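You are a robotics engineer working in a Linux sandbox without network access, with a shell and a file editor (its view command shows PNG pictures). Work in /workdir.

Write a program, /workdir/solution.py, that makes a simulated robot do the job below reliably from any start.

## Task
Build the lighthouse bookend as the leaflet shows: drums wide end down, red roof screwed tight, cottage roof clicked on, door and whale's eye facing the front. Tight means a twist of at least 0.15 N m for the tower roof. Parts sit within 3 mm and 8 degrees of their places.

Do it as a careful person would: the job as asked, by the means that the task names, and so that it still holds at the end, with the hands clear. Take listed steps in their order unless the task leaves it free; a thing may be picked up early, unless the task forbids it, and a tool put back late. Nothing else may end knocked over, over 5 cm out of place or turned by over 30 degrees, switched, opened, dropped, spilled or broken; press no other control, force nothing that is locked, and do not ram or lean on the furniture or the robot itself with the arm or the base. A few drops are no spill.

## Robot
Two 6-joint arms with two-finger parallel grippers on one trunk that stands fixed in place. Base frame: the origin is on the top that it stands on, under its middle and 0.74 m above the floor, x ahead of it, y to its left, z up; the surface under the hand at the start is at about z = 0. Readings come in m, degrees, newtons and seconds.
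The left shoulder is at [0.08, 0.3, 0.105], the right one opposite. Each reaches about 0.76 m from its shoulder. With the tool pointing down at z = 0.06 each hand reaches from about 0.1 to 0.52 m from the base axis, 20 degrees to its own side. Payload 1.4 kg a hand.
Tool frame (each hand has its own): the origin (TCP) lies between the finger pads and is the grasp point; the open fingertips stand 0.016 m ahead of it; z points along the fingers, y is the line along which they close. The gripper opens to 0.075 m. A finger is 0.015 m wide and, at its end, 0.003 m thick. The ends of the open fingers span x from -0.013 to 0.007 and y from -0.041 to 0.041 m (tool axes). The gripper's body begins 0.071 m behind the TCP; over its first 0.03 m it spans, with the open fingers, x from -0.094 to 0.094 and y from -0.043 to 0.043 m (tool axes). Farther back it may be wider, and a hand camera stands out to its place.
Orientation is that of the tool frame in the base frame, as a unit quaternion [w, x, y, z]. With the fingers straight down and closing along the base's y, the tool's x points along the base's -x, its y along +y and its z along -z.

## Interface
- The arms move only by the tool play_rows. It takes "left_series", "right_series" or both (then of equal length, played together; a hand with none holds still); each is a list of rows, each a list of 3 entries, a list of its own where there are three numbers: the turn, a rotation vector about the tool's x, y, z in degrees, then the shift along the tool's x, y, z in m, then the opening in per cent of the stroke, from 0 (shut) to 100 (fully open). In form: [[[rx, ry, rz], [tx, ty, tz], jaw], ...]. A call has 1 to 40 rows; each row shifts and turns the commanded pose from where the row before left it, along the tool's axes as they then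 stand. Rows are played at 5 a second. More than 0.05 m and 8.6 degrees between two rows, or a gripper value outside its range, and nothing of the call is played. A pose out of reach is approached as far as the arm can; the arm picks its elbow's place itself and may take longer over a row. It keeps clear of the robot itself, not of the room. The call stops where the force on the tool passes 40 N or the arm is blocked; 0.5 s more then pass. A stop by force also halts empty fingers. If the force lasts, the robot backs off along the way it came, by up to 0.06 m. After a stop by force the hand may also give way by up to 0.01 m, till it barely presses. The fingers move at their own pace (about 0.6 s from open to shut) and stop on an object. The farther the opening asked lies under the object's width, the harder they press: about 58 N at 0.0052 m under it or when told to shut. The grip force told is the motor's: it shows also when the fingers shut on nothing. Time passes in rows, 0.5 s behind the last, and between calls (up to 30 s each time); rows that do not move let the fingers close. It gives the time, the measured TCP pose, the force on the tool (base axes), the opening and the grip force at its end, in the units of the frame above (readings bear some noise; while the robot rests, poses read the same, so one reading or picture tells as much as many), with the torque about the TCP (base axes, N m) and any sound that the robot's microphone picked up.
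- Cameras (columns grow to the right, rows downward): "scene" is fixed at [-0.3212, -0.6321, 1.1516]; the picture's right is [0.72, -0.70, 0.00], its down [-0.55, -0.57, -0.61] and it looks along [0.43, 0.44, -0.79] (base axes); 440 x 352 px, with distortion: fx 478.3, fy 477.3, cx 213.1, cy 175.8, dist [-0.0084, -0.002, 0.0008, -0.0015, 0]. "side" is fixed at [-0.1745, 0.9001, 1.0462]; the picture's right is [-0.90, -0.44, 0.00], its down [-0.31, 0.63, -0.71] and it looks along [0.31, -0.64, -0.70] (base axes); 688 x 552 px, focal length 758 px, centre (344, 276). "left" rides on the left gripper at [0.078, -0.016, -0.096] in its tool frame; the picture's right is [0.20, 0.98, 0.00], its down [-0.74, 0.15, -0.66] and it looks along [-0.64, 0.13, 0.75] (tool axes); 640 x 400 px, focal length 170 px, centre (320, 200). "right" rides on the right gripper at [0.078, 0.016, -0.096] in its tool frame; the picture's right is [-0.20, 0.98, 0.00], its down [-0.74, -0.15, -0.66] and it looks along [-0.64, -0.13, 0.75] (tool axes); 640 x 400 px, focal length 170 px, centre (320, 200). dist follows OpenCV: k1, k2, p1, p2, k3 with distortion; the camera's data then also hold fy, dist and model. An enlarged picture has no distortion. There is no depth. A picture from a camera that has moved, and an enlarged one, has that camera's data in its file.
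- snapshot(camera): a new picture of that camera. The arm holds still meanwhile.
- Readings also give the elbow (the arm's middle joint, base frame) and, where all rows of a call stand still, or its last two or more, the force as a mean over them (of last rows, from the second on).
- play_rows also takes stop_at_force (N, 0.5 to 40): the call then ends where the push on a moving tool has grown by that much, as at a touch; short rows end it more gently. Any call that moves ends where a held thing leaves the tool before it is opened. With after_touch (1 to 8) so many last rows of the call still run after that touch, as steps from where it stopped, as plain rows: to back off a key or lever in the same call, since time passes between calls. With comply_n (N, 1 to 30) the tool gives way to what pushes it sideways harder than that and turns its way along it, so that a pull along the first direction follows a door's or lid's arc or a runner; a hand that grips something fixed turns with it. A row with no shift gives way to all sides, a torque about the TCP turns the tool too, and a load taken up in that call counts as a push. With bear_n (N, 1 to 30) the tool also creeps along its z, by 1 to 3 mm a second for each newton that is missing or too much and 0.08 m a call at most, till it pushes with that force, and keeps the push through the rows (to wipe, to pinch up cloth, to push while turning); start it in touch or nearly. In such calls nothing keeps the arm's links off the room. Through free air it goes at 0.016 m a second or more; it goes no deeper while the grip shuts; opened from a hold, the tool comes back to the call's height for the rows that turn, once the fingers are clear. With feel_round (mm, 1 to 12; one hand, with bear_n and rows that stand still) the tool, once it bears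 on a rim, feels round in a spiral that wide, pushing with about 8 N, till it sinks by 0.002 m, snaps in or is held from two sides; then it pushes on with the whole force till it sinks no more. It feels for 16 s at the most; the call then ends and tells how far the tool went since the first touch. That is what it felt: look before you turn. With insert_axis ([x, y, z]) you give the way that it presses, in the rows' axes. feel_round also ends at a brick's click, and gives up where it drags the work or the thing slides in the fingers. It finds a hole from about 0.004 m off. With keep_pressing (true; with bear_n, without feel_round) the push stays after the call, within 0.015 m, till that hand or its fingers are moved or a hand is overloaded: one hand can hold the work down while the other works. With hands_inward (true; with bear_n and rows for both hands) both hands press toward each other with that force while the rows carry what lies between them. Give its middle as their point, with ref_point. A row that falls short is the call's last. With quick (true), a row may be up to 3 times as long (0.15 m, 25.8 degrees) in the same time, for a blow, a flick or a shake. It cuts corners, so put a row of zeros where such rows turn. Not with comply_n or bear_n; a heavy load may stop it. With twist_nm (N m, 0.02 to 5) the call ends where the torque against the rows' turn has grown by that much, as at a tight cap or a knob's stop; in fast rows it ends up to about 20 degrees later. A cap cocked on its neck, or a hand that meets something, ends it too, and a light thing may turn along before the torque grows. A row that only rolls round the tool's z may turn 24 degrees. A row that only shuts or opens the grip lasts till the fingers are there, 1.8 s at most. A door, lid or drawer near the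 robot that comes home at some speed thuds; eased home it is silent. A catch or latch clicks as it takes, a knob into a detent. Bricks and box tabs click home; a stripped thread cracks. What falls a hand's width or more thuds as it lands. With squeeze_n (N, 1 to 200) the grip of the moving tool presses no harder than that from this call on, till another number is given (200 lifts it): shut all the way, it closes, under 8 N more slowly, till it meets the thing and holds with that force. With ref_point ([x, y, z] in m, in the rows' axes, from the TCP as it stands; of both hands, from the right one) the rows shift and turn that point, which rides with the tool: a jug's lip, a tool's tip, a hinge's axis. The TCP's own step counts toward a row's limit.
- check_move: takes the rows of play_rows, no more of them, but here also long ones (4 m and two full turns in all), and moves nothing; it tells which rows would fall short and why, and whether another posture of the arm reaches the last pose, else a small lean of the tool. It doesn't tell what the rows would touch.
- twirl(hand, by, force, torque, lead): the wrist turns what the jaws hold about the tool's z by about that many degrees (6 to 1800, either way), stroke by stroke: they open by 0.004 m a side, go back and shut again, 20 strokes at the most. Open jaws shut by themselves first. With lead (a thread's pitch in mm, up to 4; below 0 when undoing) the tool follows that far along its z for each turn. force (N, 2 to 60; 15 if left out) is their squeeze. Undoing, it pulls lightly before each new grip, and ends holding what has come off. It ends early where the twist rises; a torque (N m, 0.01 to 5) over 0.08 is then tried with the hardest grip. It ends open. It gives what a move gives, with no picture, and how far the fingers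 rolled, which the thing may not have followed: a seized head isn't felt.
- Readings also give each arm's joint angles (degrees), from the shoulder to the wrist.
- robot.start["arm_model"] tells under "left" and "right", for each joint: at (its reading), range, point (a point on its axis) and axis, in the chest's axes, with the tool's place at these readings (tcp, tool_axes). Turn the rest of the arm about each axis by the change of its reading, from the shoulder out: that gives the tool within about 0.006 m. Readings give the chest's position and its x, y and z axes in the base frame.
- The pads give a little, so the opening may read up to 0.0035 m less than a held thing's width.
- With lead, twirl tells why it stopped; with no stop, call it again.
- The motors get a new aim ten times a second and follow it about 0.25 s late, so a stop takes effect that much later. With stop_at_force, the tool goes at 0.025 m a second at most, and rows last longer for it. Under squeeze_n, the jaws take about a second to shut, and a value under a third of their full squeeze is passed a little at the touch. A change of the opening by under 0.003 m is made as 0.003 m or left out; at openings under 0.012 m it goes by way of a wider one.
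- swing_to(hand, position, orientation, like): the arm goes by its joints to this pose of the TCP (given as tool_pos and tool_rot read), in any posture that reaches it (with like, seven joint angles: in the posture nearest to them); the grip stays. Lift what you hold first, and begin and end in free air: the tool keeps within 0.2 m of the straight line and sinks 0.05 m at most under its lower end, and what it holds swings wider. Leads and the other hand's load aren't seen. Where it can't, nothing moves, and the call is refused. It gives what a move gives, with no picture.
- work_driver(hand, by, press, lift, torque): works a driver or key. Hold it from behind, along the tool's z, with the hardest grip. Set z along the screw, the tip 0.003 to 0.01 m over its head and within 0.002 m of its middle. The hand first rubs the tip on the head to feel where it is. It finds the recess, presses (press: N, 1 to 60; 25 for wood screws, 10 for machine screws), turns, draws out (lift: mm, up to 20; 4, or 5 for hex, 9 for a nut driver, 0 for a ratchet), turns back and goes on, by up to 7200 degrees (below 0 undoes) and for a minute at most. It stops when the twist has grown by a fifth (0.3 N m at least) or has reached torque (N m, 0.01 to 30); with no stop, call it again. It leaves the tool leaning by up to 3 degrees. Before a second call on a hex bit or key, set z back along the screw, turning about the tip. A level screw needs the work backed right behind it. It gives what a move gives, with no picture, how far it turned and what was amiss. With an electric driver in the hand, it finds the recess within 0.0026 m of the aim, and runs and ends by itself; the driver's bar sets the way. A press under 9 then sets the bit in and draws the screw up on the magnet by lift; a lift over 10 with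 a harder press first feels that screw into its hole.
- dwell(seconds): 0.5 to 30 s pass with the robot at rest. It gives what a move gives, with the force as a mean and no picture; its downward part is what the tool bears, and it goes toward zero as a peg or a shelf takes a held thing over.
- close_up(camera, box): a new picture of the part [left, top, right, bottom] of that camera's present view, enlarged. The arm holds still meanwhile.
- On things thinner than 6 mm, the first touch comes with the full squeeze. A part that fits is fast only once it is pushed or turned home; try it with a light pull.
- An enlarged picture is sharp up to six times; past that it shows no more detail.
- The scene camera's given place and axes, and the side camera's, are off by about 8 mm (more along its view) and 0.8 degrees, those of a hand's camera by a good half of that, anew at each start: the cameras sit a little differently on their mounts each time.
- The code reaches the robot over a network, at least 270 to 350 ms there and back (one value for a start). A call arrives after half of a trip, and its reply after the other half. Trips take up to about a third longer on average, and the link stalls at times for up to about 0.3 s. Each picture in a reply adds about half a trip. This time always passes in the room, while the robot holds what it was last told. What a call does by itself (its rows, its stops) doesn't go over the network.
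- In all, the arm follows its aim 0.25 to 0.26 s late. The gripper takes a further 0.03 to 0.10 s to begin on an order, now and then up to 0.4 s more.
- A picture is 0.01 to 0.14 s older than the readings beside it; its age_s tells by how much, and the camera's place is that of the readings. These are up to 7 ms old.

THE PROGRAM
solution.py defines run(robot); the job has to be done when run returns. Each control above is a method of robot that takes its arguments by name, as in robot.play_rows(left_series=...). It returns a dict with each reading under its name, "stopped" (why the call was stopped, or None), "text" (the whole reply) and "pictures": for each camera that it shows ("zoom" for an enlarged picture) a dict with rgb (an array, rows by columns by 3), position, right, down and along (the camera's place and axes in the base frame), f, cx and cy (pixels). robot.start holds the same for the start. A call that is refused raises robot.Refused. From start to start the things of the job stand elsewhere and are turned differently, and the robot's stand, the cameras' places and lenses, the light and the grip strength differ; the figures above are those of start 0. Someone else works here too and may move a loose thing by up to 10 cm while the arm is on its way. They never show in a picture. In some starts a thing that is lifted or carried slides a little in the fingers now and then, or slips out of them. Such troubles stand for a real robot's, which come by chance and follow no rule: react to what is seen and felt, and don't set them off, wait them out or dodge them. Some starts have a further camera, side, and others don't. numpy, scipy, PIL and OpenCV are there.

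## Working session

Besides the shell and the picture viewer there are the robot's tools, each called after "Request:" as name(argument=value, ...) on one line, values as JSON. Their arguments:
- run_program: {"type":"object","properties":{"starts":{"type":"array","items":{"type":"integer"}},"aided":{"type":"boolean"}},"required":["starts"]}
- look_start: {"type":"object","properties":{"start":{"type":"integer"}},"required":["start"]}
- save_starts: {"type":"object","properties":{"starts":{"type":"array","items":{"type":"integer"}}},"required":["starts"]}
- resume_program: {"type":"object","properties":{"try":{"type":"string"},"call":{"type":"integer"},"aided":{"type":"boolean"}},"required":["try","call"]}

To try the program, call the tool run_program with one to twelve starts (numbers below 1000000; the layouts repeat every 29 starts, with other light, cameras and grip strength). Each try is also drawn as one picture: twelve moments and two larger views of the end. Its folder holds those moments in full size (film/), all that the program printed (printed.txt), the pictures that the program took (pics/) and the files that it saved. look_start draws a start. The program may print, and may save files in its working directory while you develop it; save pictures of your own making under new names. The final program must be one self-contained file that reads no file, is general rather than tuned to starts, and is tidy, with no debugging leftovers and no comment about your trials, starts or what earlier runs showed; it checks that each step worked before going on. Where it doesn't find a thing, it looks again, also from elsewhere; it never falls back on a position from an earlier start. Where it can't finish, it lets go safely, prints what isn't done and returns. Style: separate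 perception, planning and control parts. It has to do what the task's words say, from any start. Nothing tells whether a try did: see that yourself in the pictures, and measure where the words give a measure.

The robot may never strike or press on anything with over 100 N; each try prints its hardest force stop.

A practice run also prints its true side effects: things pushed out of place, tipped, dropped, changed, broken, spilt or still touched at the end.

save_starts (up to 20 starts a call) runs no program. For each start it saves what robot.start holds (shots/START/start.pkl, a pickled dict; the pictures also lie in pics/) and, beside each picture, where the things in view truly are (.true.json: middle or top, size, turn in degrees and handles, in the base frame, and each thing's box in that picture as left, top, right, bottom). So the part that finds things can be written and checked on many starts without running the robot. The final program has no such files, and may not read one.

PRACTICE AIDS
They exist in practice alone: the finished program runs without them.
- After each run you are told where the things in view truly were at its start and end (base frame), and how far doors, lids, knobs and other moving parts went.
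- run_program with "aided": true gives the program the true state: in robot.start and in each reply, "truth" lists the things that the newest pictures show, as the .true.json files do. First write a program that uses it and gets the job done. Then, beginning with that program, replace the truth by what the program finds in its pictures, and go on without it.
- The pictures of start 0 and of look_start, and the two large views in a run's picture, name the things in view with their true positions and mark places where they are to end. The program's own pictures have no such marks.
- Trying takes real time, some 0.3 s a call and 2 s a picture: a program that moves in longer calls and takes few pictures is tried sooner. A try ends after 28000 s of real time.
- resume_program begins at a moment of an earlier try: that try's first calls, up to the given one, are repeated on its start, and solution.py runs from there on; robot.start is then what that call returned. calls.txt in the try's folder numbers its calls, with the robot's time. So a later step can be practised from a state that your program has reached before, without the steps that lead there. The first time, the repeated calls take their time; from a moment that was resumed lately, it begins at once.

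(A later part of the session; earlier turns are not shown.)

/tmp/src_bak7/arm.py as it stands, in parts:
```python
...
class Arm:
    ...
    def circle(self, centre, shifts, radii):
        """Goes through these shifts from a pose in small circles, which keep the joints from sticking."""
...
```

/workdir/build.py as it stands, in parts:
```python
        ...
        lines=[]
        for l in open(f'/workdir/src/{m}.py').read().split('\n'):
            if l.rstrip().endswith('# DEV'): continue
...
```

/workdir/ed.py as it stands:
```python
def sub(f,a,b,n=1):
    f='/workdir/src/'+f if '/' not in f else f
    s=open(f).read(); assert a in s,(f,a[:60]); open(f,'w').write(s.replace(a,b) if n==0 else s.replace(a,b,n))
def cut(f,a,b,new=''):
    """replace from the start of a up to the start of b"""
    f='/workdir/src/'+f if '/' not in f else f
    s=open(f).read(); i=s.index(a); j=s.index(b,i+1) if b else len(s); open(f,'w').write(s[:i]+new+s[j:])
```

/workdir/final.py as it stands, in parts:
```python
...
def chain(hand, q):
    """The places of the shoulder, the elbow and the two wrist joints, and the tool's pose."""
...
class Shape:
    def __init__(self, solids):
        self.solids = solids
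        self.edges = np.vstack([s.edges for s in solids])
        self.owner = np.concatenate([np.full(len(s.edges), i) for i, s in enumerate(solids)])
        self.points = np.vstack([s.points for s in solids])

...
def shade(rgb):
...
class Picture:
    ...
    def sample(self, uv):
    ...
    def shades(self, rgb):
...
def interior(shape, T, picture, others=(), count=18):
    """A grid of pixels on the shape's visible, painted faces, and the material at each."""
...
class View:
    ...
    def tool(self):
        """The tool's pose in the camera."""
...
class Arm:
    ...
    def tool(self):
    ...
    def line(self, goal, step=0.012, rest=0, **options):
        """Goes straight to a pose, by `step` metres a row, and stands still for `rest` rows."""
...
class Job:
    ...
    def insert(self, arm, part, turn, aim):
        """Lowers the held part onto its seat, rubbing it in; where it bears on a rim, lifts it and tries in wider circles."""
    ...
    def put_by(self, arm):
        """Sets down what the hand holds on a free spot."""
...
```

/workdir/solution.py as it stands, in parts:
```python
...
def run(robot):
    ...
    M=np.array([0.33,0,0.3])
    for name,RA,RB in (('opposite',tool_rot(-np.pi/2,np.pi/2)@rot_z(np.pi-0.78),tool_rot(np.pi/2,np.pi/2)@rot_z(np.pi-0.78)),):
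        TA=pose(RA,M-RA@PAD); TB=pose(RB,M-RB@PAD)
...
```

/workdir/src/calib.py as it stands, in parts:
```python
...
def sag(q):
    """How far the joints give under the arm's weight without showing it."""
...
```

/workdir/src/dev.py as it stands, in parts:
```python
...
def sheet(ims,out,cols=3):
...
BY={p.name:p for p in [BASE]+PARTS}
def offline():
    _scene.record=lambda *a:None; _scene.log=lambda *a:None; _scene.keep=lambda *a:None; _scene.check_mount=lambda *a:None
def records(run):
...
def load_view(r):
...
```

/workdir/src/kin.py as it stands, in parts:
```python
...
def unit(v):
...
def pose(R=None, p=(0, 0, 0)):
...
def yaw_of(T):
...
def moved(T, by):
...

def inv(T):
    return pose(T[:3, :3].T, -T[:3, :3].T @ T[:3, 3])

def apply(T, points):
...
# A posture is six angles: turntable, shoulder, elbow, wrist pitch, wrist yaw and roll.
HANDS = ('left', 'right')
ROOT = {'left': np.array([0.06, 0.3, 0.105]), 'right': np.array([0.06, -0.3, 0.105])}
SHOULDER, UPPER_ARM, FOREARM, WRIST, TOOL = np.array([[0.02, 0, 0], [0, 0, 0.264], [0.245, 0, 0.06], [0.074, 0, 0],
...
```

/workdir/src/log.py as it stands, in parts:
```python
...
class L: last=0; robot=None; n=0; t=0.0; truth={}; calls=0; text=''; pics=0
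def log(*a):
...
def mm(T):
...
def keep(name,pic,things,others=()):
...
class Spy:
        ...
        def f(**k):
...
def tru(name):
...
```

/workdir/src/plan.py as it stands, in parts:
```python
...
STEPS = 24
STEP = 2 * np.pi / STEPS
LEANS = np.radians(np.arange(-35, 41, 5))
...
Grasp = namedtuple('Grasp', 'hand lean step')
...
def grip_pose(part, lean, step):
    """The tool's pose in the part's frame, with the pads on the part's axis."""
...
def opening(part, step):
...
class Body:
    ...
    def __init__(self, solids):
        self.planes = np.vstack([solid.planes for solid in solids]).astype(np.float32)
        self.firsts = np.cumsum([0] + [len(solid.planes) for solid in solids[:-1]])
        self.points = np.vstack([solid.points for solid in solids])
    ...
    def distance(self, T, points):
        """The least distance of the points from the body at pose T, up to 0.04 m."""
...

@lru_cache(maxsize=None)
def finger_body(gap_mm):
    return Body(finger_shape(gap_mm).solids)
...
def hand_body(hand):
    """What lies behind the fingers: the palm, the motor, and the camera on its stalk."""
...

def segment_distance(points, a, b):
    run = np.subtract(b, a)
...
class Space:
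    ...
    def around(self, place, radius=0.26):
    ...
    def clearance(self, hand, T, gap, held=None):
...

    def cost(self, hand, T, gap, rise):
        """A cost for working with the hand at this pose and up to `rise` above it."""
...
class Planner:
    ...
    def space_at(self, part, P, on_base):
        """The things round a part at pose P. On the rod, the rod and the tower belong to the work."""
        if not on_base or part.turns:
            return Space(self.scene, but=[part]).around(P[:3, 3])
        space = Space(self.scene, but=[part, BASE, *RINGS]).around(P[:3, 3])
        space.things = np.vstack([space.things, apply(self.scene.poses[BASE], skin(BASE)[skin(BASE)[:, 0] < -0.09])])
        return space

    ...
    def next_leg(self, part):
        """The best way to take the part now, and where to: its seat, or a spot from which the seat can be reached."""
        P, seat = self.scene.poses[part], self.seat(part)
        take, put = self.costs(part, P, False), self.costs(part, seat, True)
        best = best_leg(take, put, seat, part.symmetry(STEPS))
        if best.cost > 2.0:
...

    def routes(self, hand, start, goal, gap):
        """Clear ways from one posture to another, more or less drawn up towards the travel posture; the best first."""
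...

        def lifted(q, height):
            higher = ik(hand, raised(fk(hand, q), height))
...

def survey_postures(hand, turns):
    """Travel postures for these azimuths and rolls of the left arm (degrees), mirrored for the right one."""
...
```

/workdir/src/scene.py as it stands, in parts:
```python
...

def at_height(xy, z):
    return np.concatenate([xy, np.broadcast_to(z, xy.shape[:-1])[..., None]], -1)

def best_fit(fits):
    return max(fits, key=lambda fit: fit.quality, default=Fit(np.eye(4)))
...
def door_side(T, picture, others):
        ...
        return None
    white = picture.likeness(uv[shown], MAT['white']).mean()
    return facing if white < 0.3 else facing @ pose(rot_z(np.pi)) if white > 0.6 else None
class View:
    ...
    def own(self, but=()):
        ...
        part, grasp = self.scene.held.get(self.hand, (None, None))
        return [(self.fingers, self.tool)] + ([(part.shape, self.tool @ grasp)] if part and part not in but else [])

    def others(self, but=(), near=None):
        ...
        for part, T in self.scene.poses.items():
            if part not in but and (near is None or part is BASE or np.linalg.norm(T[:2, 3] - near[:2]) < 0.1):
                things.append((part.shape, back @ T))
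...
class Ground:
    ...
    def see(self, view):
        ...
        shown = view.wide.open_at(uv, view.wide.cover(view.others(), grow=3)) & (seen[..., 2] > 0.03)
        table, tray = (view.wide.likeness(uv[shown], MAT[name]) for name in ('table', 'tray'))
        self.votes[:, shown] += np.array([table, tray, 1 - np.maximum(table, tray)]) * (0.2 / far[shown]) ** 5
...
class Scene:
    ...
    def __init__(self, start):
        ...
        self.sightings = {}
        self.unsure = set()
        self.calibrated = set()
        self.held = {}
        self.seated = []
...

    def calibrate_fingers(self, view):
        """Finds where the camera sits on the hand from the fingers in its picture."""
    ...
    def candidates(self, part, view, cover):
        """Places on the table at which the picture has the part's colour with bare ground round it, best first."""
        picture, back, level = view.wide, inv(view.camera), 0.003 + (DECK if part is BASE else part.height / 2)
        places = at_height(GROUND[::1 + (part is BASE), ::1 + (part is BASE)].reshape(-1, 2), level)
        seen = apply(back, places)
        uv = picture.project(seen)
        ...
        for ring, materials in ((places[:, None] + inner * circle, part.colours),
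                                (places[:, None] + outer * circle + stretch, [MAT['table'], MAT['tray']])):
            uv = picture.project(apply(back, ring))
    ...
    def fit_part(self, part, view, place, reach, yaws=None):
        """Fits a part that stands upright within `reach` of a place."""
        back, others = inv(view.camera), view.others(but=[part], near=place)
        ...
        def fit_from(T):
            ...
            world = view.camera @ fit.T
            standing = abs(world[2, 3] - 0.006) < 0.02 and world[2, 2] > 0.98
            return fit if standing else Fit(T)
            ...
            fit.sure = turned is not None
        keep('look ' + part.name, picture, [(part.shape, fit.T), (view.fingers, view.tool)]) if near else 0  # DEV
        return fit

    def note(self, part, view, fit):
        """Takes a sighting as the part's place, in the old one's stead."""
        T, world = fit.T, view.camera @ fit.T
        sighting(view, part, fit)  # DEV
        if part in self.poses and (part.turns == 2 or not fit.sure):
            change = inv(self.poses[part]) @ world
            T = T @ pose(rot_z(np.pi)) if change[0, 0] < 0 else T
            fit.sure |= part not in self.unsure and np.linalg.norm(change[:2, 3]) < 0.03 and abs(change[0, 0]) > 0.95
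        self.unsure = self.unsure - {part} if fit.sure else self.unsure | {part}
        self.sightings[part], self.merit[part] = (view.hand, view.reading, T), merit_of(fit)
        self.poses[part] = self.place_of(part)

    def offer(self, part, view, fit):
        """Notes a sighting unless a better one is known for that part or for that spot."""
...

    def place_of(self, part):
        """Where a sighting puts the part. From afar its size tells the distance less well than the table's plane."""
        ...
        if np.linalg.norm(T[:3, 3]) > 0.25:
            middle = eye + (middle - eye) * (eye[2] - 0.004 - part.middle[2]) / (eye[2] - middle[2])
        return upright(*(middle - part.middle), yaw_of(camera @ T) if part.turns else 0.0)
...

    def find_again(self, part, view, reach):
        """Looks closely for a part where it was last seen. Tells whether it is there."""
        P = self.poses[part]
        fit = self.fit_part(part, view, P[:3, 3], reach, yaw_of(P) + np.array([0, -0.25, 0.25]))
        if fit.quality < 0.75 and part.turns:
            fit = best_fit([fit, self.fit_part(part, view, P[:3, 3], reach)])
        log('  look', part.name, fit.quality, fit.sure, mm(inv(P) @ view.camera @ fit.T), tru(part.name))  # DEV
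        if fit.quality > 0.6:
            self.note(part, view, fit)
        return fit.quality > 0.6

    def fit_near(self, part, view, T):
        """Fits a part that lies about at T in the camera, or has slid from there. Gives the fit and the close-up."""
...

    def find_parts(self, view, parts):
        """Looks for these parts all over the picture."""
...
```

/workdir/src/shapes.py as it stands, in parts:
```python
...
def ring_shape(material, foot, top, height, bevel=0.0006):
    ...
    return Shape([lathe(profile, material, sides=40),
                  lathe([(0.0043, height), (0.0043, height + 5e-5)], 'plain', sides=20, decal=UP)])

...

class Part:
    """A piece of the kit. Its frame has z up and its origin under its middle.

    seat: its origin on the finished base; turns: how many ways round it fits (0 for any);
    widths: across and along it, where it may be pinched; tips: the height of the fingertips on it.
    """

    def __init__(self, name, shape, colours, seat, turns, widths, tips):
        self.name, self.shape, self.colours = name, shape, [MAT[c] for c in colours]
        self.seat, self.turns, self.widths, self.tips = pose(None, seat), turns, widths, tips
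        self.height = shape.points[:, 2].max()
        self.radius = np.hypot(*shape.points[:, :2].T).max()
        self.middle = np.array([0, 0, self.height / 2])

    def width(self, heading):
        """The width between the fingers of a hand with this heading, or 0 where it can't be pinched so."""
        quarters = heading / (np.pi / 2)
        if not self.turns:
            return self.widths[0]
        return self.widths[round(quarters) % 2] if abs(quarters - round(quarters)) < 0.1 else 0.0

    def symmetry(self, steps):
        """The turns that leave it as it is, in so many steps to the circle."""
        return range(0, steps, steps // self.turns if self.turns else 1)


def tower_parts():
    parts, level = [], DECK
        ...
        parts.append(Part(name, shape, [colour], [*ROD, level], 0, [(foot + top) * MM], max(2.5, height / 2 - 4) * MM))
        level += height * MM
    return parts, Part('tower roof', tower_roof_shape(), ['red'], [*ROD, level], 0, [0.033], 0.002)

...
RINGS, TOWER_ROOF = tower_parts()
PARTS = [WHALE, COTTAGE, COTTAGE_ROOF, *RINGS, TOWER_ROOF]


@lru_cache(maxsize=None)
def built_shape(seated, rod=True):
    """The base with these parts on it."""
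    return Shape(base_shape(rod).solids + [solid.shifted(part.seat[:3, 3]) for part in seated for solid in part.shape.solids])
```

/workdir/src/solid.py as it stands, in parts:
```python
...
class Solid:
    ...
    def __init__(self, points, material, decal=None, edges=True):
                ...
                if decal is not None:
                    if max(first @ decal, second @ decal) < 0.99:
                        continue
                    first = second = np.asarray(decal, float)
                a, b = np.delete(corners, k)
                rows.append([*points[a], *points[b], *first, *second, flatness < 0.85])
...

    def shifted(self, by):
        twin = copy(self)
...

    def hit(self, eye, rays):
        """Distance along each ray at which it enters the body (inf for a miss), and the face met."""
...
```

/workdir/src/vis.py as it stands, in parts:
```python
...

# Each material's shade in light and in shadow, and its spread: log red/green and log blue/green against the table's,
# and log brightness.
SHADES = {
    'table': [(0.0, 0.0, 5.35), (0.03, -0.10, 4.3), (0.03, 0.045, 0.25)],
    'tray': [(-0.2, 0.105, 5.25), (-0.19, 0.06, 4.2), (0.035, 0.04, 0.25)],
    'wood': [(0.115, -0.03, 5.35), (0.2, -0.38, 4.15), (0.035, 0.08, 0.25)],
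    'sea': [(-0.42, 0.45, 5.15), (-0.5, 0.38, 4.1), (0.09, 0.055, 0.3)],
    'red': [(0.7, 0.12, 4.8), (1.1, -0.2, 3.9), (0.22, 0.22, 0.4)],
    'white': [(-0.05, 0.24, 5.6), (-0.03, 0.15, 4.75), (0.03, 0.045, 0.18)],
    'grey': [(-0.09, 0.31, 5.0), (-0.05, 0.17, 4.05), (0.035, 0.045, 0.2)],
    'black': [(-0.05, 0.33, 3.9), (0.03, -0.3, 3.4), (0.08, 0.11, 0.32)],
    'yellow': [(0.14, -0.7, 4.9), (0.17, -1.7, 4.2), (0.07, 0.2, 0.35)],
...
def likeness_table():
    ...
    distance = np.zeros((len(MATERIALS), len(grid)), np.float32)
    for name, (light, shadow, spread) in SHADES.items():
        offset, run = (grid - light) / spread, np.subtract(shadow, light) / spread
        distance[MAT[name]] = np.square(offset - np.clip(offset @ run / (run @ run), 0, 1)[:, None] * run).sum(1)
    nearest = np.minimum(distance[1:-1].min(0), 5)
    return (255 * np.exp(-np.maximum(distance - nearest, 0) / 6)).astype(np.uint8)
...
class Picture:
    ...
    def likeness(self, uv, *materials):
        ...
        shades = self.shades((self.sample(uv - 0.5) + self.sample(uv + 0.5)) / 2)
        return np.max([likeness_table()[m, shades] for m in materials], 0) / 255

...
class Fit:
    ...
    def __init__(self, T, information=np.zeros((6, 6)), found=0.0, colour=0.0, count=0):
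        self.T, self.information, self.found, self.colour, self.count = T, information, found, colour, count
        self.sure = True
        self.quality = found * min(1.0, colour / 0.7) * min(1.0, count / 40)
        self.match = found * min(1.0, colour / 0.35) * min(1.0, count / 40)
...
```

```bash
cd /workdir && sed -i 's/rot_z(np.pi-0.78)/rot_z(-0.78)/g' solution.py
```

```text
(no output)
```

Request:
run_program(starts=[0], aided=true)

```text
start 0: the program ran to its end; ended at 42 s after 38 calls; force stops 0; side effects: none; picture: runs/041_start0/film.png
truly, at the start (base frame, m): bookend base middle [0.381, -0.058, 0.083], turned 99.0 degrees; rock disc middle [0.166, 0.26, 0.007], turned 73.0 degrees; large red drum middle [0.355, 0.315, 0.018], turned -90.0 degrees; large white drum middle [0.355, 0.23, 0.018], turned -90.0 degrees; small red drum middle [0.336, 0.129, 0.016], turned 65.0 degrees; small white drum middle [0.265, 0.315, 0.016], turned -90.0 degrees; gallery disc middle [0.371, 0.453, 0.006], turned 93.0 degrees; lantern drum middle [0.445, 0.187, 0.016], turned -90.0 degrees; toy cottage middle [0.258, -0.284, 0.023], turned -101.0 degrees; toy whale middle [0.234, -0.399, 0.027], turned -101.0 degrees; tower roof middle [0.445, 0.273, 0.022], turned -90.0 degrees; cottage roof middle [0.365, -0.306, 0.017], turned -101.0 degrees; tower tray middle [0.355, 0.23, 0.006], turned -90.0 degrees; island tray middle [0.324, -0.359, 0.01], turned -101.0 degrees; lighthouse bookend leaflet middle [0.625, -0.048, 0.133], turned -91.0 degrees
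truly, at the end (base frame, m): bookend base middle [0.381, -0.058, 0.083], turned 99.0 degrees; rock disc middle [0.166, 0.26, 0.007], turned 73.0 degrees; large red drum middle [0.355, 0.315, 0.018], turned -90.0 degrees; large white drum middle [0.355, 0.23, 0.018], turned -90.0 degrees; small red drum middle [0.336, 0.129, 0.016], turned 65.0 degrees; small white drum middle [0.265, 0.315, 0.016], turned -90.0 degrees; gallery disc middle [0.371, 0.453, 0.006], turned 93.0 degrees; lantern drum middle [0.445, 0.187, 0.016], turned -90.0 degrees; toy cottage middle [0.258, -0.284, 0.023], turned -101.0 degrees; toy whale middle [0.234, -0.399, 0.027], turned -101.0 degrees; tower roof middle [0.445, 0.273, 0.022], turned -90.0 degrees; cottage roof middle [0.365, -0.306, 0.017], turned -101.0 degrees; lighthouse bookend leaflet middle [0.625, -0.048, 0.133], turned -91.0 degrees; tower tray middle [0.355, 0.23, 0.006], turned -90.0 degrees; island tray middle [0.324, -0.359, 0.01], turned -101.0 degrees
opposite [-22.  -4.  26. -22. -68. -45.] [ 27. -17.  36. -20.  63. -45.]
64 88 0 ok
64 88 30 ok
64 88 60 ok
64 88 90 ok
64 64 0 ok
64 64 30 ok
64 64 60 ok
64 64 90 ok
35 60 0 ok
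35 60 30 ok
35 60 60 ok
35 60 90 ok
35 35 0 ok
35 35 30 ok
35 35 60 ok
35 35 90 ok
66 16 0 ok
66 16 30 ok
66 16 60 ok
66 16 90 ok
```

```bash
cd /workdir && rm -rf /tmp/src_bak8 && cp -r src /tmp/src_bak8
python - <<'EOF'
from ed import *
# kin
sub('kin.py','''def inv(T):''','''def backed(T, distance):
    return moved(T, -distance * T[:3, 2])


def at_height(xy, z):
    return np.concatenate([xy, np.broadcast_to(z, xy.shape[:-1])[..., None]], -1)


def inv(T):''')
cut('scene.py','def at_height(','def best_fit(')
sub('kin.py',"HANDS = ('left', 'right')\n","HANDS, OTHER = ('left', 'right'), {'left': 'right', 'right': 'left'}\n")
# solid
sub('solid.py','''                    if max(first @ decal, second @ decal) < 0.99:
                        continue
                    first = second = np.asarray(decal, float)
''','''                    first = second = max(first, second, key=lambda normal: abs(normal @ decal))
                    if abs(first @ decal) < 0.99:
                        continue
''')
cut('solid.py','    def shifted(','    def hit(','''    def placed(self, T):
        twin, R, E = copy(self), T[:3, :3], self.edges
        twin.points, twin.centre, twin.planes = apply(T, self.points), apply(T, self.centre), self.planes @ inv(T)
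        twin.edges = np.hstack([apply(T, E[:, :3]), apply(T, E[:, 3:6]), E[:, 6:9] @ R.T, E[:, 9:12] @ R.T, E[:, 12:]])
        return twin

''')
sub('shapes.py','solid.shifted(part.seat[:3, 3])','solid.placed(part.seat)')
sub('shapes.py',"lathe([(0.0043, height), (0.0043, height + 5e-5)]","lathe([(0.0043, -5e-5), (0.0043, height + 5e-5)]")
cut('shapes.py','class Part:','    def width(','''class Part:
    """A piece of the kit. Its frame has z up and its origin under its middle.

    seat: its origin on the finished base; turns: how many ways round it fits (0 for any);
    widths: across and along it, where it may be pinched; tips: the height of the fingertips on it.
    Its `forms` are the ways it may rest, upright or fallen. Each is a Part, with the `whole` upright one at its `frame`.
    """

    def __init__(self, name, shape, colours, seat, turns, widths, tips):
        self.name, self.shape, self.colours = name, shape, colours
        self.seat, self.turns, self.widths, self.tips = pose(None, seat), turns, widths, tips
        self.height = shape.points[:, 2].max()
        self.radius = np.hypot(*shape.points[:, :2].T).max()
        self.middle = np.array([0, 0, self.height / 2])
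        self.whole, self.frame, self.forms = self, np.eye(4), [self]

    def may_tip(self, axis, angles, pinch, width):
        """Adds the forms that are tipped by these angles (degrees) about x or y, to be pinched along that axis at a point."""
        for angle in angles:
            R = (rot_x if axis == 'x' else rot_y)(np.radians(angle))
            frame = pose(R, -at_height(R[:2] @ pinch, (self.shape.points @ R[2]).min()))
            form = Part(self.name, Shape([solid.placed(frame) for solid in self.shape.solids]), self.colours, [0, 0, 0],
                        int(angle != 180), [0.0, width] if axis == 'x' else [width, 0.0], max(0.002, apply(frame, pinch)[2] - 0.005))
            form.whole, form.frame = self, frame
            self.forms.append(form)

''')
sub('shapes.py','''        level += height * MM
''','''        lying = 90 + np.degrees(np.arctan2(foot - top, height))
        parts[-1].may_tip('y', [lying] + [180] * (foot > top), parts[-1].middle, (foot + top) * MM)
        level += height * MM
''')
sub('shapes.py','''*RINGS, TOWER_ROOF]
''','''*RINGS, TOWER_ROOF]
WHALE.may_tip('x', [90, -90], [-0.002, 0, 0.017], 0.053)
COTTAGE.may_tip('x', [90, -90, 153, -153], [0, 0, 0.011], 0.044)
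COTTAGE.may_tip('y', [90, -90, 161, -161], [0, 0, 0.011], 0.032)
COTTAGE_ROOF.may_tip('x', [145], [0, 0, 0.007], 0.050)
COTTAGE_ROOF.may_tip('y', [90], [-0.008, 0, 0.003], 0.038)
TOWER_ROOF.may_tip('y', [90, 126], [0, 0, 0.005], 0.033)
''')
# materials by name in likeness
sub('vis.py','likeness_table()[m, shades] for m in materials','likeness_table()[MAT[name], shades] for name in materials')
sub('scene.py',"MAT['white']","'white'")
sub('scene.py',"MAT[name])","name)")
sub('scene.py',"[MAT['table'], MAT['tray']]","['table', 'tray'] + ['sea'] * (part in self.shaken)")
sub('vis.py',"        self.sure = True\n","        self.sure, self.part = True, None\n")
# scene
sub('scene.py',"        self.unsure = set()\n","        self.unsure = set()\n        self.shaken = set()\n")
sub('scene.py','''    def calibrate_fingers(''','''    def form(self, part):
        """The way in which the part is known to rest; upright, where nothing is known."""
        return next((form for form in part.forms if form in self.poses), part)

    def level(self, xy):
        """The height of the ground at these places: the deck's, or between the table's and a tray's."""
        if BASE not in self.poses:
            return 0.004
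        return np.where((np.abs(apply(inv(self.poses[BASE]), at_height(xy, 0.0))[..., :2]) < [0.112, 0.06]).all(-1), DECK, 0.004)

    def calibrate_fingers(''')
sub('scene.py','''        picture, back, level = view.wide, inv(view.camera), 0.003 + (DECK if part is BASE else part.height / 2)
        places = at_height(GROUND[::1 + (part is BASE), ::1 + (part is BASE)].reshape(-1, 2), level)
''','''        picture, back = view.wide, inv(view.camera)
        places = at_height(GROUND[::2, ::2], DECK) if part is BASE else at_height(GROUND, self.level(GROUND) + part.height / 2)
        places = places.reshape(-1, 3)
''')
sub('scene.py','"""Fits a part that stands upright within `reach` of a place."""','"""Fits a part that rests in this form within `reach` of a place."""')
sub('scene.py','abs(world[2, 3] - 0.006) < 0.02 and','abs(world[2, 3] - self.level(world[:2, 3])) < 0.02 and')
sub('scene.py','''        keep('look ' + part.name, picture, [(part.shape, fit.T), (view.fingers, view.tool)]) if near else 0  # DEV
        return fit

    def note(self, part, view, fit):
        """Takes a sighting as the part's place, in the old one's stead."""
        T, world = fit.T, view.camera @ fit.T
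''','''        keep('look ' + part.name, picture, [(part.shape, fit.T), (view.fingers, view.tool)]) if near else 0  # DEV
        fit.part, fit.quality = part, fit.quality * (1.0 if part is part.whole else 0.95)
        return fit

    def fit_forms(self, part, view, place, reach):
        """The best fit of a part near a place: upright or, if it may have fallen, in any of its forms."""
        fits = [self.fit_part(form, view, place, reach) for form in (part.forms if part in self.shaken else [part])]
        if len(fits) > 1: log('  forms', part.name, np.linalg.norm(place - view.camera[:3, 3]), np.array([fit.quality for fit in fits]))  # DEV
        return best_fit(fits)

    def note(self, view, fit):
        """Takes a sighting as the part's place, in the old one's stead."""
        part, T, world = fit.part, fit.T, view.camera @ fit.T
        if self.form(part.whole) is not part:
            self.forget(self.form(part.whole))
''')
cut('scene.py','    def offer(','    def place_of(','''    def offer(self, view, fit):
        """Notes a sighting unless a better one is known for that part or for that spot."""
        known, place = self.form(fit.part.whole), (view.camera @ fit.T)[:2, 3]
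        rivals = [other for other in self.sightings if other is not known and np.linalg.norm(self.poses[other][:2, 3] - place) < 0.02]
        if fit.quality >= 0.5 and all(self.merit.get(other, -1) < merit_of(fit) for other in [known, *rivals]):
            for other in rivals:
                self.forget(other)
            self.note(view, fit)

''')
sub('scene.py','(eye[2] - 0.004 - part.middle[2])','(eye[2] - self.level(middle[:2]) - part.middle[2])')
cut('scene.py','    def find_again(','    def fit_near(','''    def find_again(self, part, view, reach):
        """Looks closely for a part where it was last seen. Tells whether it is there, in this form."""
        P = self.poses[part]
        fit = self.fit_part(part, view, P[:3, 3], reach, yaw_of(P) + np.array([0, -0.25, 0.25]))
        if (fit.quality < 0.75 and part.turns) or part.whole in self.shaken:
            fit = best_fit([fit, self.fit_forms(part.whole, view, P[:3, 3], reach)])
        log('  look', part.name, part.whole.forms.index(fit.part), fit.quality, fit.sure, mm(inv(P) @ view.camera @ fit.T), tru(part.name))  # DEV
        if fit.quality > 0.6:
            self.note(view, fit)
        return fit.quality > 0.6 and fit.part is part

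''')
cut('scene.py','    def find_parts(',None,'''    def see_offered(self, view, P, gap):
        """Finds the part that the other hand holds out, about at pose P and with this gap. Gives its pose, or None."""
        form, grasp = self.held[OTHER[view.hand]]
        part, T = form.whole, inv(view.camera) @ P
        picture, giver = view.zoom(apply(T, part.shape.points), 0.022), inv(grasp @ form.frame)
        covariance = spread(0.05, 0.05, 0.05 if part.turns else 0.001, 0.01, 0.01, 0.01)
        both = Shape(part.shape.solids + [solid.placed(giver) for solid in finger_shape(round(gap / MM)).solids])

        def fit_from(start):
            start = fit_shape(both, T, covariance, [picture], 0.005, view.own(), start=start).T
            return fit_shape(part.shape, T, covariance, [picture], 0.002, view.own() + [(finger_shape(round(gap / MM)), start @ giver)], start)

        fit = polish(fit_from, [T] + search(both, [T], picture, 0.018, unit(T[:3, 3]), view.own()), 0.005, 0.0)
        keep('offered ' + part.name, picture, [(both, fit.T), (view.fingers, view.tool)])  # DEV
        log('  offered', part.name, fit.match, fit.colour, mm(inv(T) @ fit.T))  # DEV
        return view.camera @ fit.T if fit.match > 0.5 else None

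    def find_parts(self, view, parts):
        """Looks for these parts all over the picture; for those that may have fallen, on the deck too."""
        loose = [form for part in PARTS if part not in self.seated for form in part.forms]
        covers = [view.wide.cover(view.others(but=loose + [BASE] * deck)) for deck in (False, True)]
        for part in parts:
            if part in self.unsure and part in self.poses and view.shows(inv(view.camera) @ self.poses[part], part.middle):
                fit = self.fit_part(part, view, self.poses[part][:3, 3], 0.015)
                if fit.sure and fit.quality > 0.6:
                    self.note(view, fit)
            for place in self.candidates(part, view, covers[part in self.shaken]):
                far = np.linalg.norm(place - view.camera[:3, 3])
                taken = [other for other, T in self.poses.items()
                         if np.linalg.norm(T[:2, 3] - place[:2]) < 0.02 and self.merit.get(other, 0) > 0.45]
                if not taken and self.merit.get(self.form(part), -1) < min(0.45, 0.75 - 0.6 * far):
                    reach = 0.03 if part is WHALE or part in self.shaken else 0.015
                    self.offer(view, self.fit_forms(part, view, place - part.middle, reach))
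''')
EOF
cat > t_forms.py <<'EOF'
import sys; sys.path.insert(0,'src')
from dev import *
# upright parts in recorded close looks: quality of each form
for run in sys.argv[1:]:
    R=records(run); L=[l.split() for l in open(f'runs/{run}/log.txt') if ' look ' in l]
    for l in L:
        call=int(l[0]); k=[i for i,w in enumerate(l) if w in('True','False')][0]; name=' '.join(w for w in l[3:k] if not w[0].isdigit()); p=BY[name]
        view,sc=load_view([r for r in R if r['call']<=call][-1])
        if p not in sc.poses: continue
        t=time.time(); q=[sc.fit_part(f,view,sc.poses[p][:3,3],0.03) for f in p.forms if not (sc.poses.__setitem__(f,sc.poses.pop(sc.form(p))) or sc.poses.__setitem__(p,sc.poses[f]) if 0 else 0)]
        print(run,call,name,np.array([f.quality for f in q]),'%.1fs'%(time.time()-t))
EOF
grep -n "others(but=\[part\]" src/scene.py
```

```text
265:        back, others = inv(view.camera), view.others(but=[part], near=place)
345:        picture, others = view.zoom(apply(T, part.shape.points), 0.014), view.others(but=[part])
369:        turned = door_side(fit.T, picture, view.others(but=[part])) if part is COTTAGE else None
```

```bash
cd /workdir && python - <<'EOF'
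from ed import *
sub('scene.py','if part and part not in but else []','if part and part.whole not in but else []')
sub('scene.py','            if part not in but and (near','            if part.whole not in but and (near')
sub('scene.py','view.others(but=[part], near=place)','view.others(but=[part.whole], near=place)')
sub('scene.py','0.014), view.others(but=[part])','0.014), view.others(but=[part.whole])')
sub('scene.py','loose = [form for part in PARTS if part not in self.seated for form in part.forms]','loose = [part for part in PARTS if part not in self.seated]')
sub('dev.py','_scene.check_mount=lambda *a:None','_scene.check_mount=lambda *a:None; _scene.sighting=lambda *a:None')
sub('/workdir/t_forms.py',' if not (sc.poses.__setitem__(f,sc.poses.pop(sc.form(p))) or sc.poses.__setitem__(p,sc.poses[f]) if 0 else 0)','')
sub('/workdir/t_forms.py','for l in L:','for l in L[::2]:')
EOF
python t_forms.py 037_start4 039_start12 | cut -c5-
```

```text
start4 65 whale [0.92 0.37 0.15] 1.6s
start4 142 cottage [0.98 0.63 0.44 0.81 0.8  0.57 0.56 0.49 0.48] 3.9s
start4 195 cottage roof [0.98 0.57 0.36] 1.0s
start4 222 cottage roof [0.99 0.55 0.41] 0.9s
start4 230 cottage roof [1.   0.58 0.6 ] 0.9s
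start4 285 rock disc [0.46 0.15 0.42] 1.1s
start4 318 rock disc [0.89 0.23 0.72] 0.7s
start4 361 large red drum [0.86 0.43 0.23] 0.7s
start4 409 large white drum [0.73 0.43 0.36] 1.4s
start4 456 small red drum [0.83 0.46 0.49] 1.4s
start4 499 small white drum [0.77 0.49 0.49] 1.3s
start4 548 gallery disc [0.01 0.03] 0.3s
start4 563 gallery disc [0.74 0.44] 1.1s
start4 612 lantern drum [0.79 0.44] 1.1s
start4 654 tower roof [0.98 0.52 0.41] 1.0s
start12 94 whale [0.96 0.45 0.18] 1.1s
start12 144 cottage [1.   0.64 0.46 0.64 0.77 0.5  0.42 0.52 0.51] 3.9s
start12 193 cottage roof [1.   0.59 0.49] 0.9s
start12 217 cottage roof [0.97 0.56 0.5 ] 0.9s
start12 225 cottage roof [1.   0.56 0.55] 0.9s
start12 277 rock disc [0.94 0.32 0.71] 1.1s
start12 322 large red drum [0.85 0.51 0.5 ] 1.1s
start12 373 large white drum [0.84 0.53 0.23] 1.1s
start12 422 small red drum [0.87 0.51 0.53] 1.2s
start12 465 small white drum [0.84 0.54 0.52] 1.5s
start12 520 gallery disc [0.71 0.46] 1.1s
start12 565 lantern drum [0.75 0.41] 1.1s
start12 607 tower roof [0.98 0.54 0.46] 1.1s
```

```bash
cd /workdir && ls runs/037_start4/d*rock* | head -12 | tr '\n' ' '; F=$(ls runs/037_start4/d*rock* | sed -n '2p;4p'); python mont.py /tmp/m.png 2 640 $F $(ls runs/037_start4/d*look_large_white* | tail -1) $(ls runs/039_start12/d*look_lantern* | tail -1)
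```

```text
runs/037_start4/d072_look_rock_disc.jpg runs/037_start4/d073_look_rock_disc.jpg runs/037_start4/d074_near_rock_disc.jpg runs/037_start4/d075_near_rock_disc.jpg runs/037_start4/d076_near_rock_disc.jpg runs/037_start4/d077_near_rock_disc.jpg runs/037_start4/d078_look_rock_disc.jpg runs/037_start4/d079_look_rock_disc.jpg runs/037_start4/d080_look_rock_disc.jpg runs/037_start4/d081_near_rock_disc.jpg runs/037_start4/d082_near_rock_disc.jpg runs/037_start4/d084_near_rock_disc.jpg 
```

View /tmp/m.png

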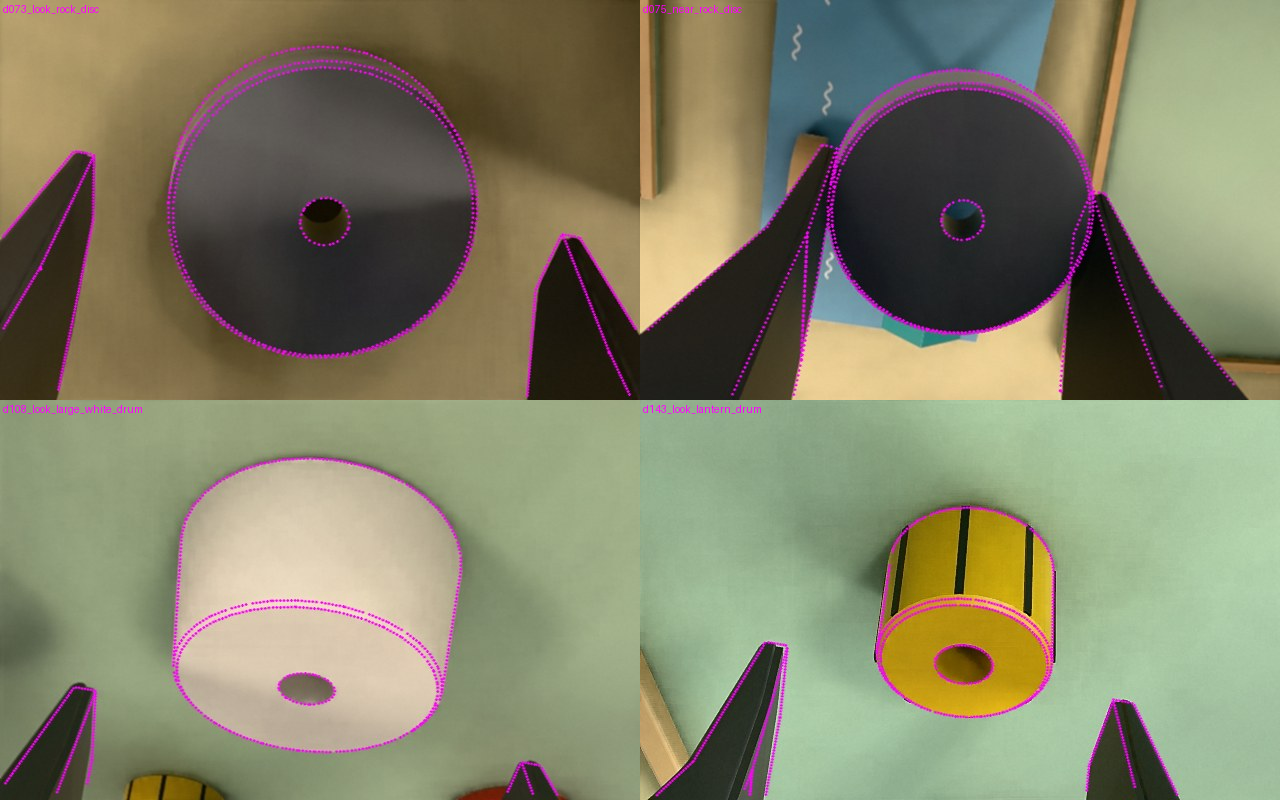

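```bash
cd /workdir && cat > /tmp/t2.py <<'EOF'
import sys; sys.path.insert(0,'/workdir/src')
from dev import *
import re
data={}
for d in sorted(glob.glob('runs/03[79]*')):
    run=d[5:]; R=records(run); low={}
    for l in open(d+'/log.txt'):
        g=re.match(r' *(\d+) +\S+ +near (\D+) (\S+) (\S+)',l)
        if g: low.setdefault(g[2],[]).append((float(g[4]),float(g[3]),int(g[1])))
    print(run[4:],' '.join('%s %.2f/%.2f'%(''.join(w[0] for w in n.split()),min(v)[0],min(x[1] for x in v)) for n,v in low.items()))
    for n,v in low.items():
      for c in {min(v)[2],v[0][2]}:
        view,sc=load_view([r for r in R if r['call']<=c][-1])
        if view.hand not in sc.held: continue
        p,G=sc.held[view.hand]; T=view.tool@G; pic=view.zoom(apply(T,p.shape.points),0.014)
        uv,m=interior(p.shape,T,pic,view.others(but=[p])); S=shade(pic.sample(uv))-pic.tint
        for k in set(m): data.setdefault(MATERIALS[k],[]).append(S[m==k])
pickle.dump(data,open('/tmp/shades.pkl','wb'))
import matplotlib; matplotlib.use('Agg')
EOF
python /tmp/t2.py 2>&1 | grep -v -i "matplotlib\|Traceback\|File"
cat > /tmp/t3.py <<'EOF'
import sys; sys.path.insert(0,'/workdir/src')
from dev import *
D=pickle.load(open('/tmp/shades.pkl','rb')); ims=[]
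for n in ['grey','white','black','wood']:
    S=np.vstack(D[n]); bins=np.clip(np.rint((S-SHADE_LOW)/SHADE_STEP),0,SHADE_BINS-1).astype(int); like=likeness_table()[MAT[n],np.ravel_multi_index(bins.T,SHADE_BINS)]
    for k in (0,1):
        im=np.full((280,300,3),255,'u1'); px=lambda s:(int(150+s[k]*220),int(280-(s[2]-3)*100))
        for v in np.arange(-.6,.61,.2): cv2.line(im,(int(150+v*220),0),(int(150+v*220),280),(220,220,220))
        for s,l in zip(S,like): cv2.circle(im,px(s),1,(255-int(l),int(l)//2,0),-1)
        cv2.line(im,px(SHADES[n][0]),px(SHADES[n][1]),(0,0,255),2); cv2.putText(im,n+' '+'rb'[k],(5,15),0,.5,(0,0,0)); ims.append(im)
sheet(ims,'/tmp/m.png',4)
EOF
python /tmp/t3.py
```

```text
start13 w 0.68/0.89 c 0.80/0.80 cr 0.87/0.79 rd 0.84/0.91 lrd 1.00/0.58 lwd 0.85/0.69 srd 0.99/0.74 swd 0.85/0.74 gd 0.96/0.78 ld 0.88/0.69 tr 0.98/0.71
start15 w 0.74/0.86 c 0.76/0.76 cr 0.97/0.96 rd 0.82/0.93 lrd 1.00/0.77 lwd 0.96/0.77 srd 1.00/0.76 swd 0.93/0.78 gd 0.98/0.80 ld 0.81/0.73 tr 0.97/0.86
start19 w 0.48/0.86 c 0.54/0.91 cr 0.94/0.88 rd 0.77/0.89 lrd 0.93/0.56 lwd 0.96/0.69 srd 0.99/0.77 swd 0.90/0.74 gd 0.84/0.79 ld 0.88/0.72 tr 0.98/0.83
start27 w 0.84/0.81 c 0.92/0.77 cr 0.90/0.85 rd 0.88/0.92 lrd 1.00/0.74 lwd 0.97/0.72 srd 0.99/0.74 swd 0.95/0.72 gd 0.85/0.77 ld 0.88/0.76 tr 0.99/0.89
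start4 w 0.63/0.82 c 0.89/0.93 cr 0.96/0.90 rd 0.18/0.43 lrd 1.00/0.70 lwd 0.95/0.75 srd 0.99/0.79 swd 0.92/0.75 gd 0.94/0.78 ld 0.85/0.77 tr 0.99/0.83
start8 w 0.25/0.64 c 0.67/0.82 cr 0.93/0.80 rd 0.89/0.91 lrd 1.00/0.76 lwd 0.77/0.69 srd 0.99/0.75 swd 0.90/0.73 gd 0.95/0.76 ld 0.92/0.70 tr 0.98/0.72
start12 w 0.82/0.92 c 0.96/0.93 cr 0.94/0.90 rd 0.93/0.94 lrd 0.99/0.74 lwd 0.95/0.74 srd 1.00/0.80 swd 0.95/0.72 gd 0.93/0.76 ld 0.90/0.71 tr 0.97/0.80
start16 w 0.71/0.86 c 0.90/0.93 cr 0.95/0.89 rd 0.92/0.89 lrd 0.98/0.61 lwd 0.99/0.70 srd 1.00/0.74 swd 0.92/0.70 gd 0.97/0.78 ld 0.91/0.76 tr 0.98/0.80
start20 w 0.76/0.90 c 0.85/0.77 cr 0.99/0.92 rd 0.93/0.94 lrd 1.00/0.67 lwd 0.87/0.70 srd 1.00/0.78 swd 0.96/0.71 gd 0.94/0.75 ld 0.87/0.70 tr 0.97/0.80
start21 w 0.38/0.86 c 0.65/0.73 cr 0.97/0.86 rd 0.88/0.93 lrd 1.00/0.73 lwd 0.96/0.79 srd 1.00/0.75 swd 0.95/0.74 gd 0.95/0.81 ld 0.88/0.75 tr 0.98/0.83
start23 w 0.70/0.89 c 0.62/0.83 cr 0.99/0.76 rd 0.65/0.94 lrd 0.99/0.72 lwd 0.89/0.82 srd 0.98/0.83 swd 0.82/0.78 gd 0.96/0.84 ld 0.83/0.80 tr 0.96/0.75
start24 w 0.52/0.96 c 0.83/0.89 cr 0.97/0.77 rd 0.83/0.89 lrd 0.99/0.76 lwd 0.95/0.72 srd 0.99/0.75 swd 0.95/0.74 gd 0.96/0.78 ld 0.80/0.76 tr 0.96/0.84
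    ^^^^^^^^^^^^^^^^^
```

View /tmp/m.png

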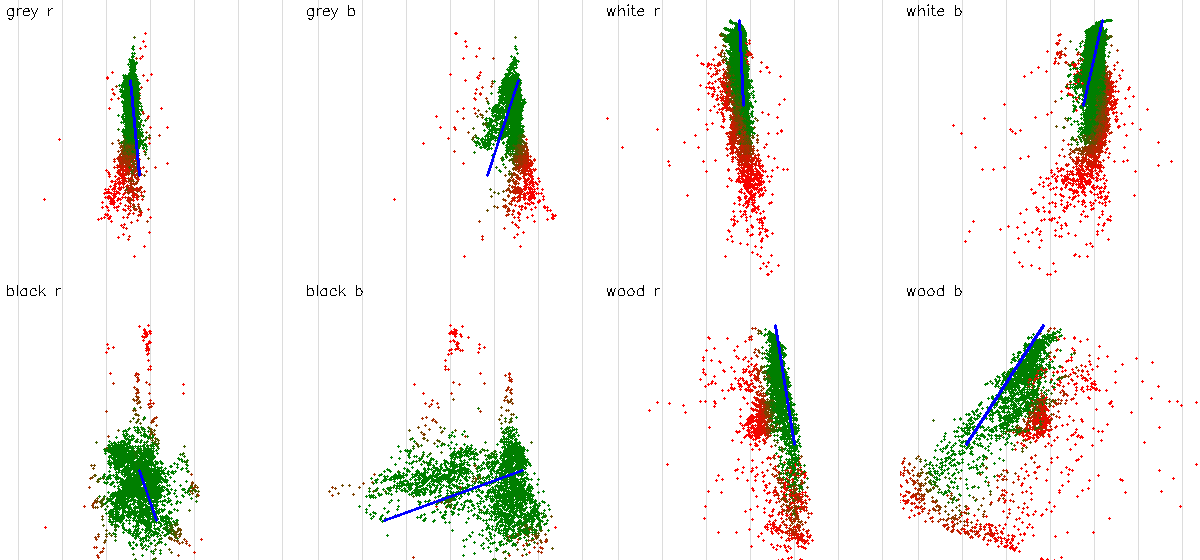

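```bash
cd /workdir && python - <<'EOF'
from ed import *
cut('vis.py',"# Each material's shade","SHADES = {","""# Each material's shade in light and in one or two kinds of shadow, and last its spread: log red/green and log blue/green
# against the table's, and log brightness.
""")
sub('vis.py',"(0.2, -0.38, 4.15), ","(0.2, -0.38, 4.15), (0.05, -0.05, 4.3), ")
sub('vis.py',"(-0.03, 0.15, 4.75), ","(-0.03, 0.15, 4.75), (-0.06, 0.26, 4.8), ")
sub('vis.py',"(-0.05, 0.17, 4.05), ","(-0.05, 0.17, 4.05), (-0.12, 0.35, 4.0), ")
sub('vis.py',"(0.03, -0.3, 3.4), ","(0.03, -0.3, 3.4), (-0.05, 0.3, 3.4), ")
cut('vis.py',"    for name, (light, shadow, spread) in SHADES.items():","    nearest = ","""    for name, (light, *shadows, sigma) in SHADES.items():
        offset = (grid - light) / sigma
        distance[MAT[name]] = np.min([np.square(offset - np.clip(offset @ run / (run @ run), 0, 1)[:, None] * run).sum(1)
                                      for run in np.subtract(shadows, light) / sigma], 0)
""")
# plan
sub('plan.py','''        self.planes = np.vstack([solid.planes for solid in solids]).astype(np.float32)
''','''        self.solids = solids
        self.planes = np.vstack([solid.planes for solid in solids]).astype(np.float32)
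''')
cut('plan.py','@lru_cache(maxsize=None)\ndef skin(','def segment_distance','''def surface(solids, spacing):
    """Points all over these solids' surfaces."""
    points = []
    for solid in solids:
        low, high = solid.points.min(0), solid.points.max(0)
        if (high - low).min() > 0.001:
            grid = np.meshgrid(*[np.linspace(a, b, int((b - a) / spacing) + 2) for a, b in zip(low, high)])
            grid = np.stack(grid, -1).reshape(-1, 3)
            heights = grid @ solid.planes[:, :3].T + solid.planes[:, 3]
            height, face = heights.max(1), heights.argmax(1)
            points.append((grid - height[:, None] * solid.planes[face, :3])[np.abs(height) < spacing / 2])
    return np.vstack(points)


@lru_cache(maxsize=None)
def skin(part):
    """Points all over a part. The rod, which is easily caught, counts as thicker."""
    sleeve = lathe([(0.009, 0.08), (0.009, ROD_TOP + 0.005)], 'plain', ROD, 12)
    return surface(part.shape.solids + [sleeve] * (part is BASE), 0.006)


@lru_cache(maxsize=None)
def hand_skin(hand, gap_mm):
    fingers = finger_shape(gap_mm)
    return np.vstack([fingers.points, surface(fingers.solids, 0.007), surface(hand_body(hand).solids, 0.014)])


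''')
sub('plan.py','''    def cost(self, hand, T, gap, rise):''','''    def room(self, hand, q, gap, held=None):
        """The least room round the hand, what it holds, and the wrist."""
        (_, _, forearm, wrist), T = chain(hand, q)
        return min(*self.clearance(hand, T, gap, held), segment_distance(self.things, forearm, wrist) - 0.04)

    def cost(self, hand, T, gap, rise):''')
cut('plan.py','    def routes(','        def lifted(','''    def routes(self, hand, start, goal, gap, obstacles):
        """Clear ways from one posture to another, more or less drawn up towards the travel posture; the best first."""
        space, held = Space(self.scene), self.scene.held.get(hand)
        space.things = np.vstack([space.things, obstacles])

        def room(q):
            return space.room(hand, q, gap, held)

''')
sub('plan.py','''        if not on_base or part.turns:
            return Space(self.scene, but=[part]).around(P[:3, 3])
''','''        if not on_base or part.turns:
            space = Space(self.scene, but=[part]).around(P[:3, 3])
            space.things = space.things[on_base | (space.things[:, 2] > self.scene.level(P[:2, 3]) + 0.001)]
            return space
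''')
sub('plan.py','''        """The best way to take the part now, and where to: its seat, or a spot from which the seat can be reached."""
        P, seat = self.scene.poses[part], self.seat(part)
        take, put = self.costs(part, P, False), self.costs(part, seat, True)
''','''        """The best way to take the part now, and where to: its seat, or a spot from which the seat can be reached."""
        P, seat = self.scene.poses[part], self.seat(part)
        take, put = self.costs(part, P, False), self.costs(part, seat, True)
''')
sub('plan.py','''def survey_postures(''','''def second_grips(giver, form, grasp, gap):
    """How the other hand may take a fallen part the right way up out of these fingers: costs and grasps, the best first."""
    part, taker, wide, found = form.whole, OTHER[giver], hand_skin(giver, round(gap / MM) + 11), []
    things = apply(inv(grasp @ form.frame), np.vstack([hand_skin(giver, round(gap / MM)), wide, wide - [0, 0, 0.025]]))
    for lean, step in product(LEANS[1::2], range(0, STEPS, 2)):
        if part.width(step * STEP):
            grip, gaps = grip_pose(part, lean, step), (part.width(step * STEP), opening(part, step))
            bodies, room = [*[finger_body(round(gap / MM)) for gap in gaps], hand_body(taker)], np.full(3, 0.04)
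            for back in (0.0, 0.025):
                if room.min() > 0.001:
                    room = np.minimum(room, [body.distance(backed(grip, back), things) for body in bodies])
            if room.min() > 0.001:
                cost = 5 * crowding(room[:2].min(), 0.012) + 5 * crowding(room[2], 0.03) + (lean - 0.2) ** 2
                found.append((cost, Grasp(taker, lean, step)))
    return sorted(found)


def survey_postures(''')
EOF
cat > /tmp/t4.py <<'EOF'
import sys; sys.path.insert(0,'/workdir/src')
from dev import *
for p in [WHALE,COTTAGE,COTTAGE_ROOF,RINGS[0],RINGS[1],RINGS[4],RINGS[6],TOWER_ROOF]:
    for k,f in enumerate(p.forms):
        if not k or (p is COTTAGE and k%2==0): continue
        out=[]; t=time.time()
        for step in ([s for s in range(24) if f.width(s*STEP)] if f.turns else [0]):
            for lean in np.radians([-20,0,20,35]):
                G=second_grips('left',f,inv(grip_pose(f,lean,step)),f.width(step*STEP))
                out.append('%.1f(%d)'%(G[0][0],np.degrees(G[0][1].lean).round()) if G else '-')
            out.append('|')
        print(p.name,k,*out,'%.1fs'%((time.time()-t)/len(out)))
EOF
python /tmp/t4.py
```

```text
whale 1 0.0(10) 0.0(10) 0.4(10) - | - 2.4(20) 0.0(10) 0.0(10) | 0.0s
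whale 2 - 2.4(20) 0.0(10) 0.0(10) | 0.0(10) 0.0(10) 0.4(10) - | 0.0s
cottage 1 0.0(10) 0.0(20) 0.6(20) - | - - 0.7(20) 0.0(20) | 0.0s
cottage 3 0.0(20) 0.0(10) 0.0(10) 0.0(10) | 0.0(20) 0.0(10) 0.0(10) 0.0(10) | 0.0s
cottage 5 - - 3.3(20) 1.4(20) | 0.2(20) 0.7(20) 2.3(20) - | 0.0s
cottage 7 0.4(30) 0.1(20) 0.0(20) 0.0(10) | 0.0(10) 0.0(10) 0.0(10) 0.0(20) | 0.0s
cottage roof 1 0.0(10) 0.0(10) 0.0(10) 0.0(10) | 0.0(20) 0.0(10) 0.0(10) 0.0(10) | 0.0s
cottage roof 2 - - 1.5(20) 0.3(20) | 0.0(20) 0.1(20) 0.6(20) - | 0.0s
rock disc 1 - - 0.1(20) 0.0(10) | 0.0(10) 0.0(10) 0.0(20) 7.3(10) | 0.1s
rock disc 2 0.0(10) 0.0(10) 0.0(10) 0.0(10) | 0.1s
large red drum 1 - - 0.3(20) 0.0(20) | 0.0(10) 0.0(10) 0.0(20) - | 0.1s
large red drum 2 0.0(10) 0.0(10) 0.0(10) 0.0(10) | 0.1s
small white drum 1 - - 1.8(20) 0.6(20) | 0.2(20) 0.4(20) 0.9(20) - | 0.1s
small white drum 2 0.1(20) 0.0(20) 0.0(20) 0.0(20) | 0.1s
lantern drum 1 - - - 3.1(20) | 1.6(30) 2.2(20) 4.3(20) - | 0.1s
tower roof 1 - - 2.9(20) 1.2(20) | 0.4(30) 0.7(20) 2.2(20) - | 0.1s
tower roof 2 3.7(20) 1.1(20) 0.5(30) 0.3(20) | 0.2(20) 0.2(20) 0.3(30) 0.5(20) | 0.1s
```

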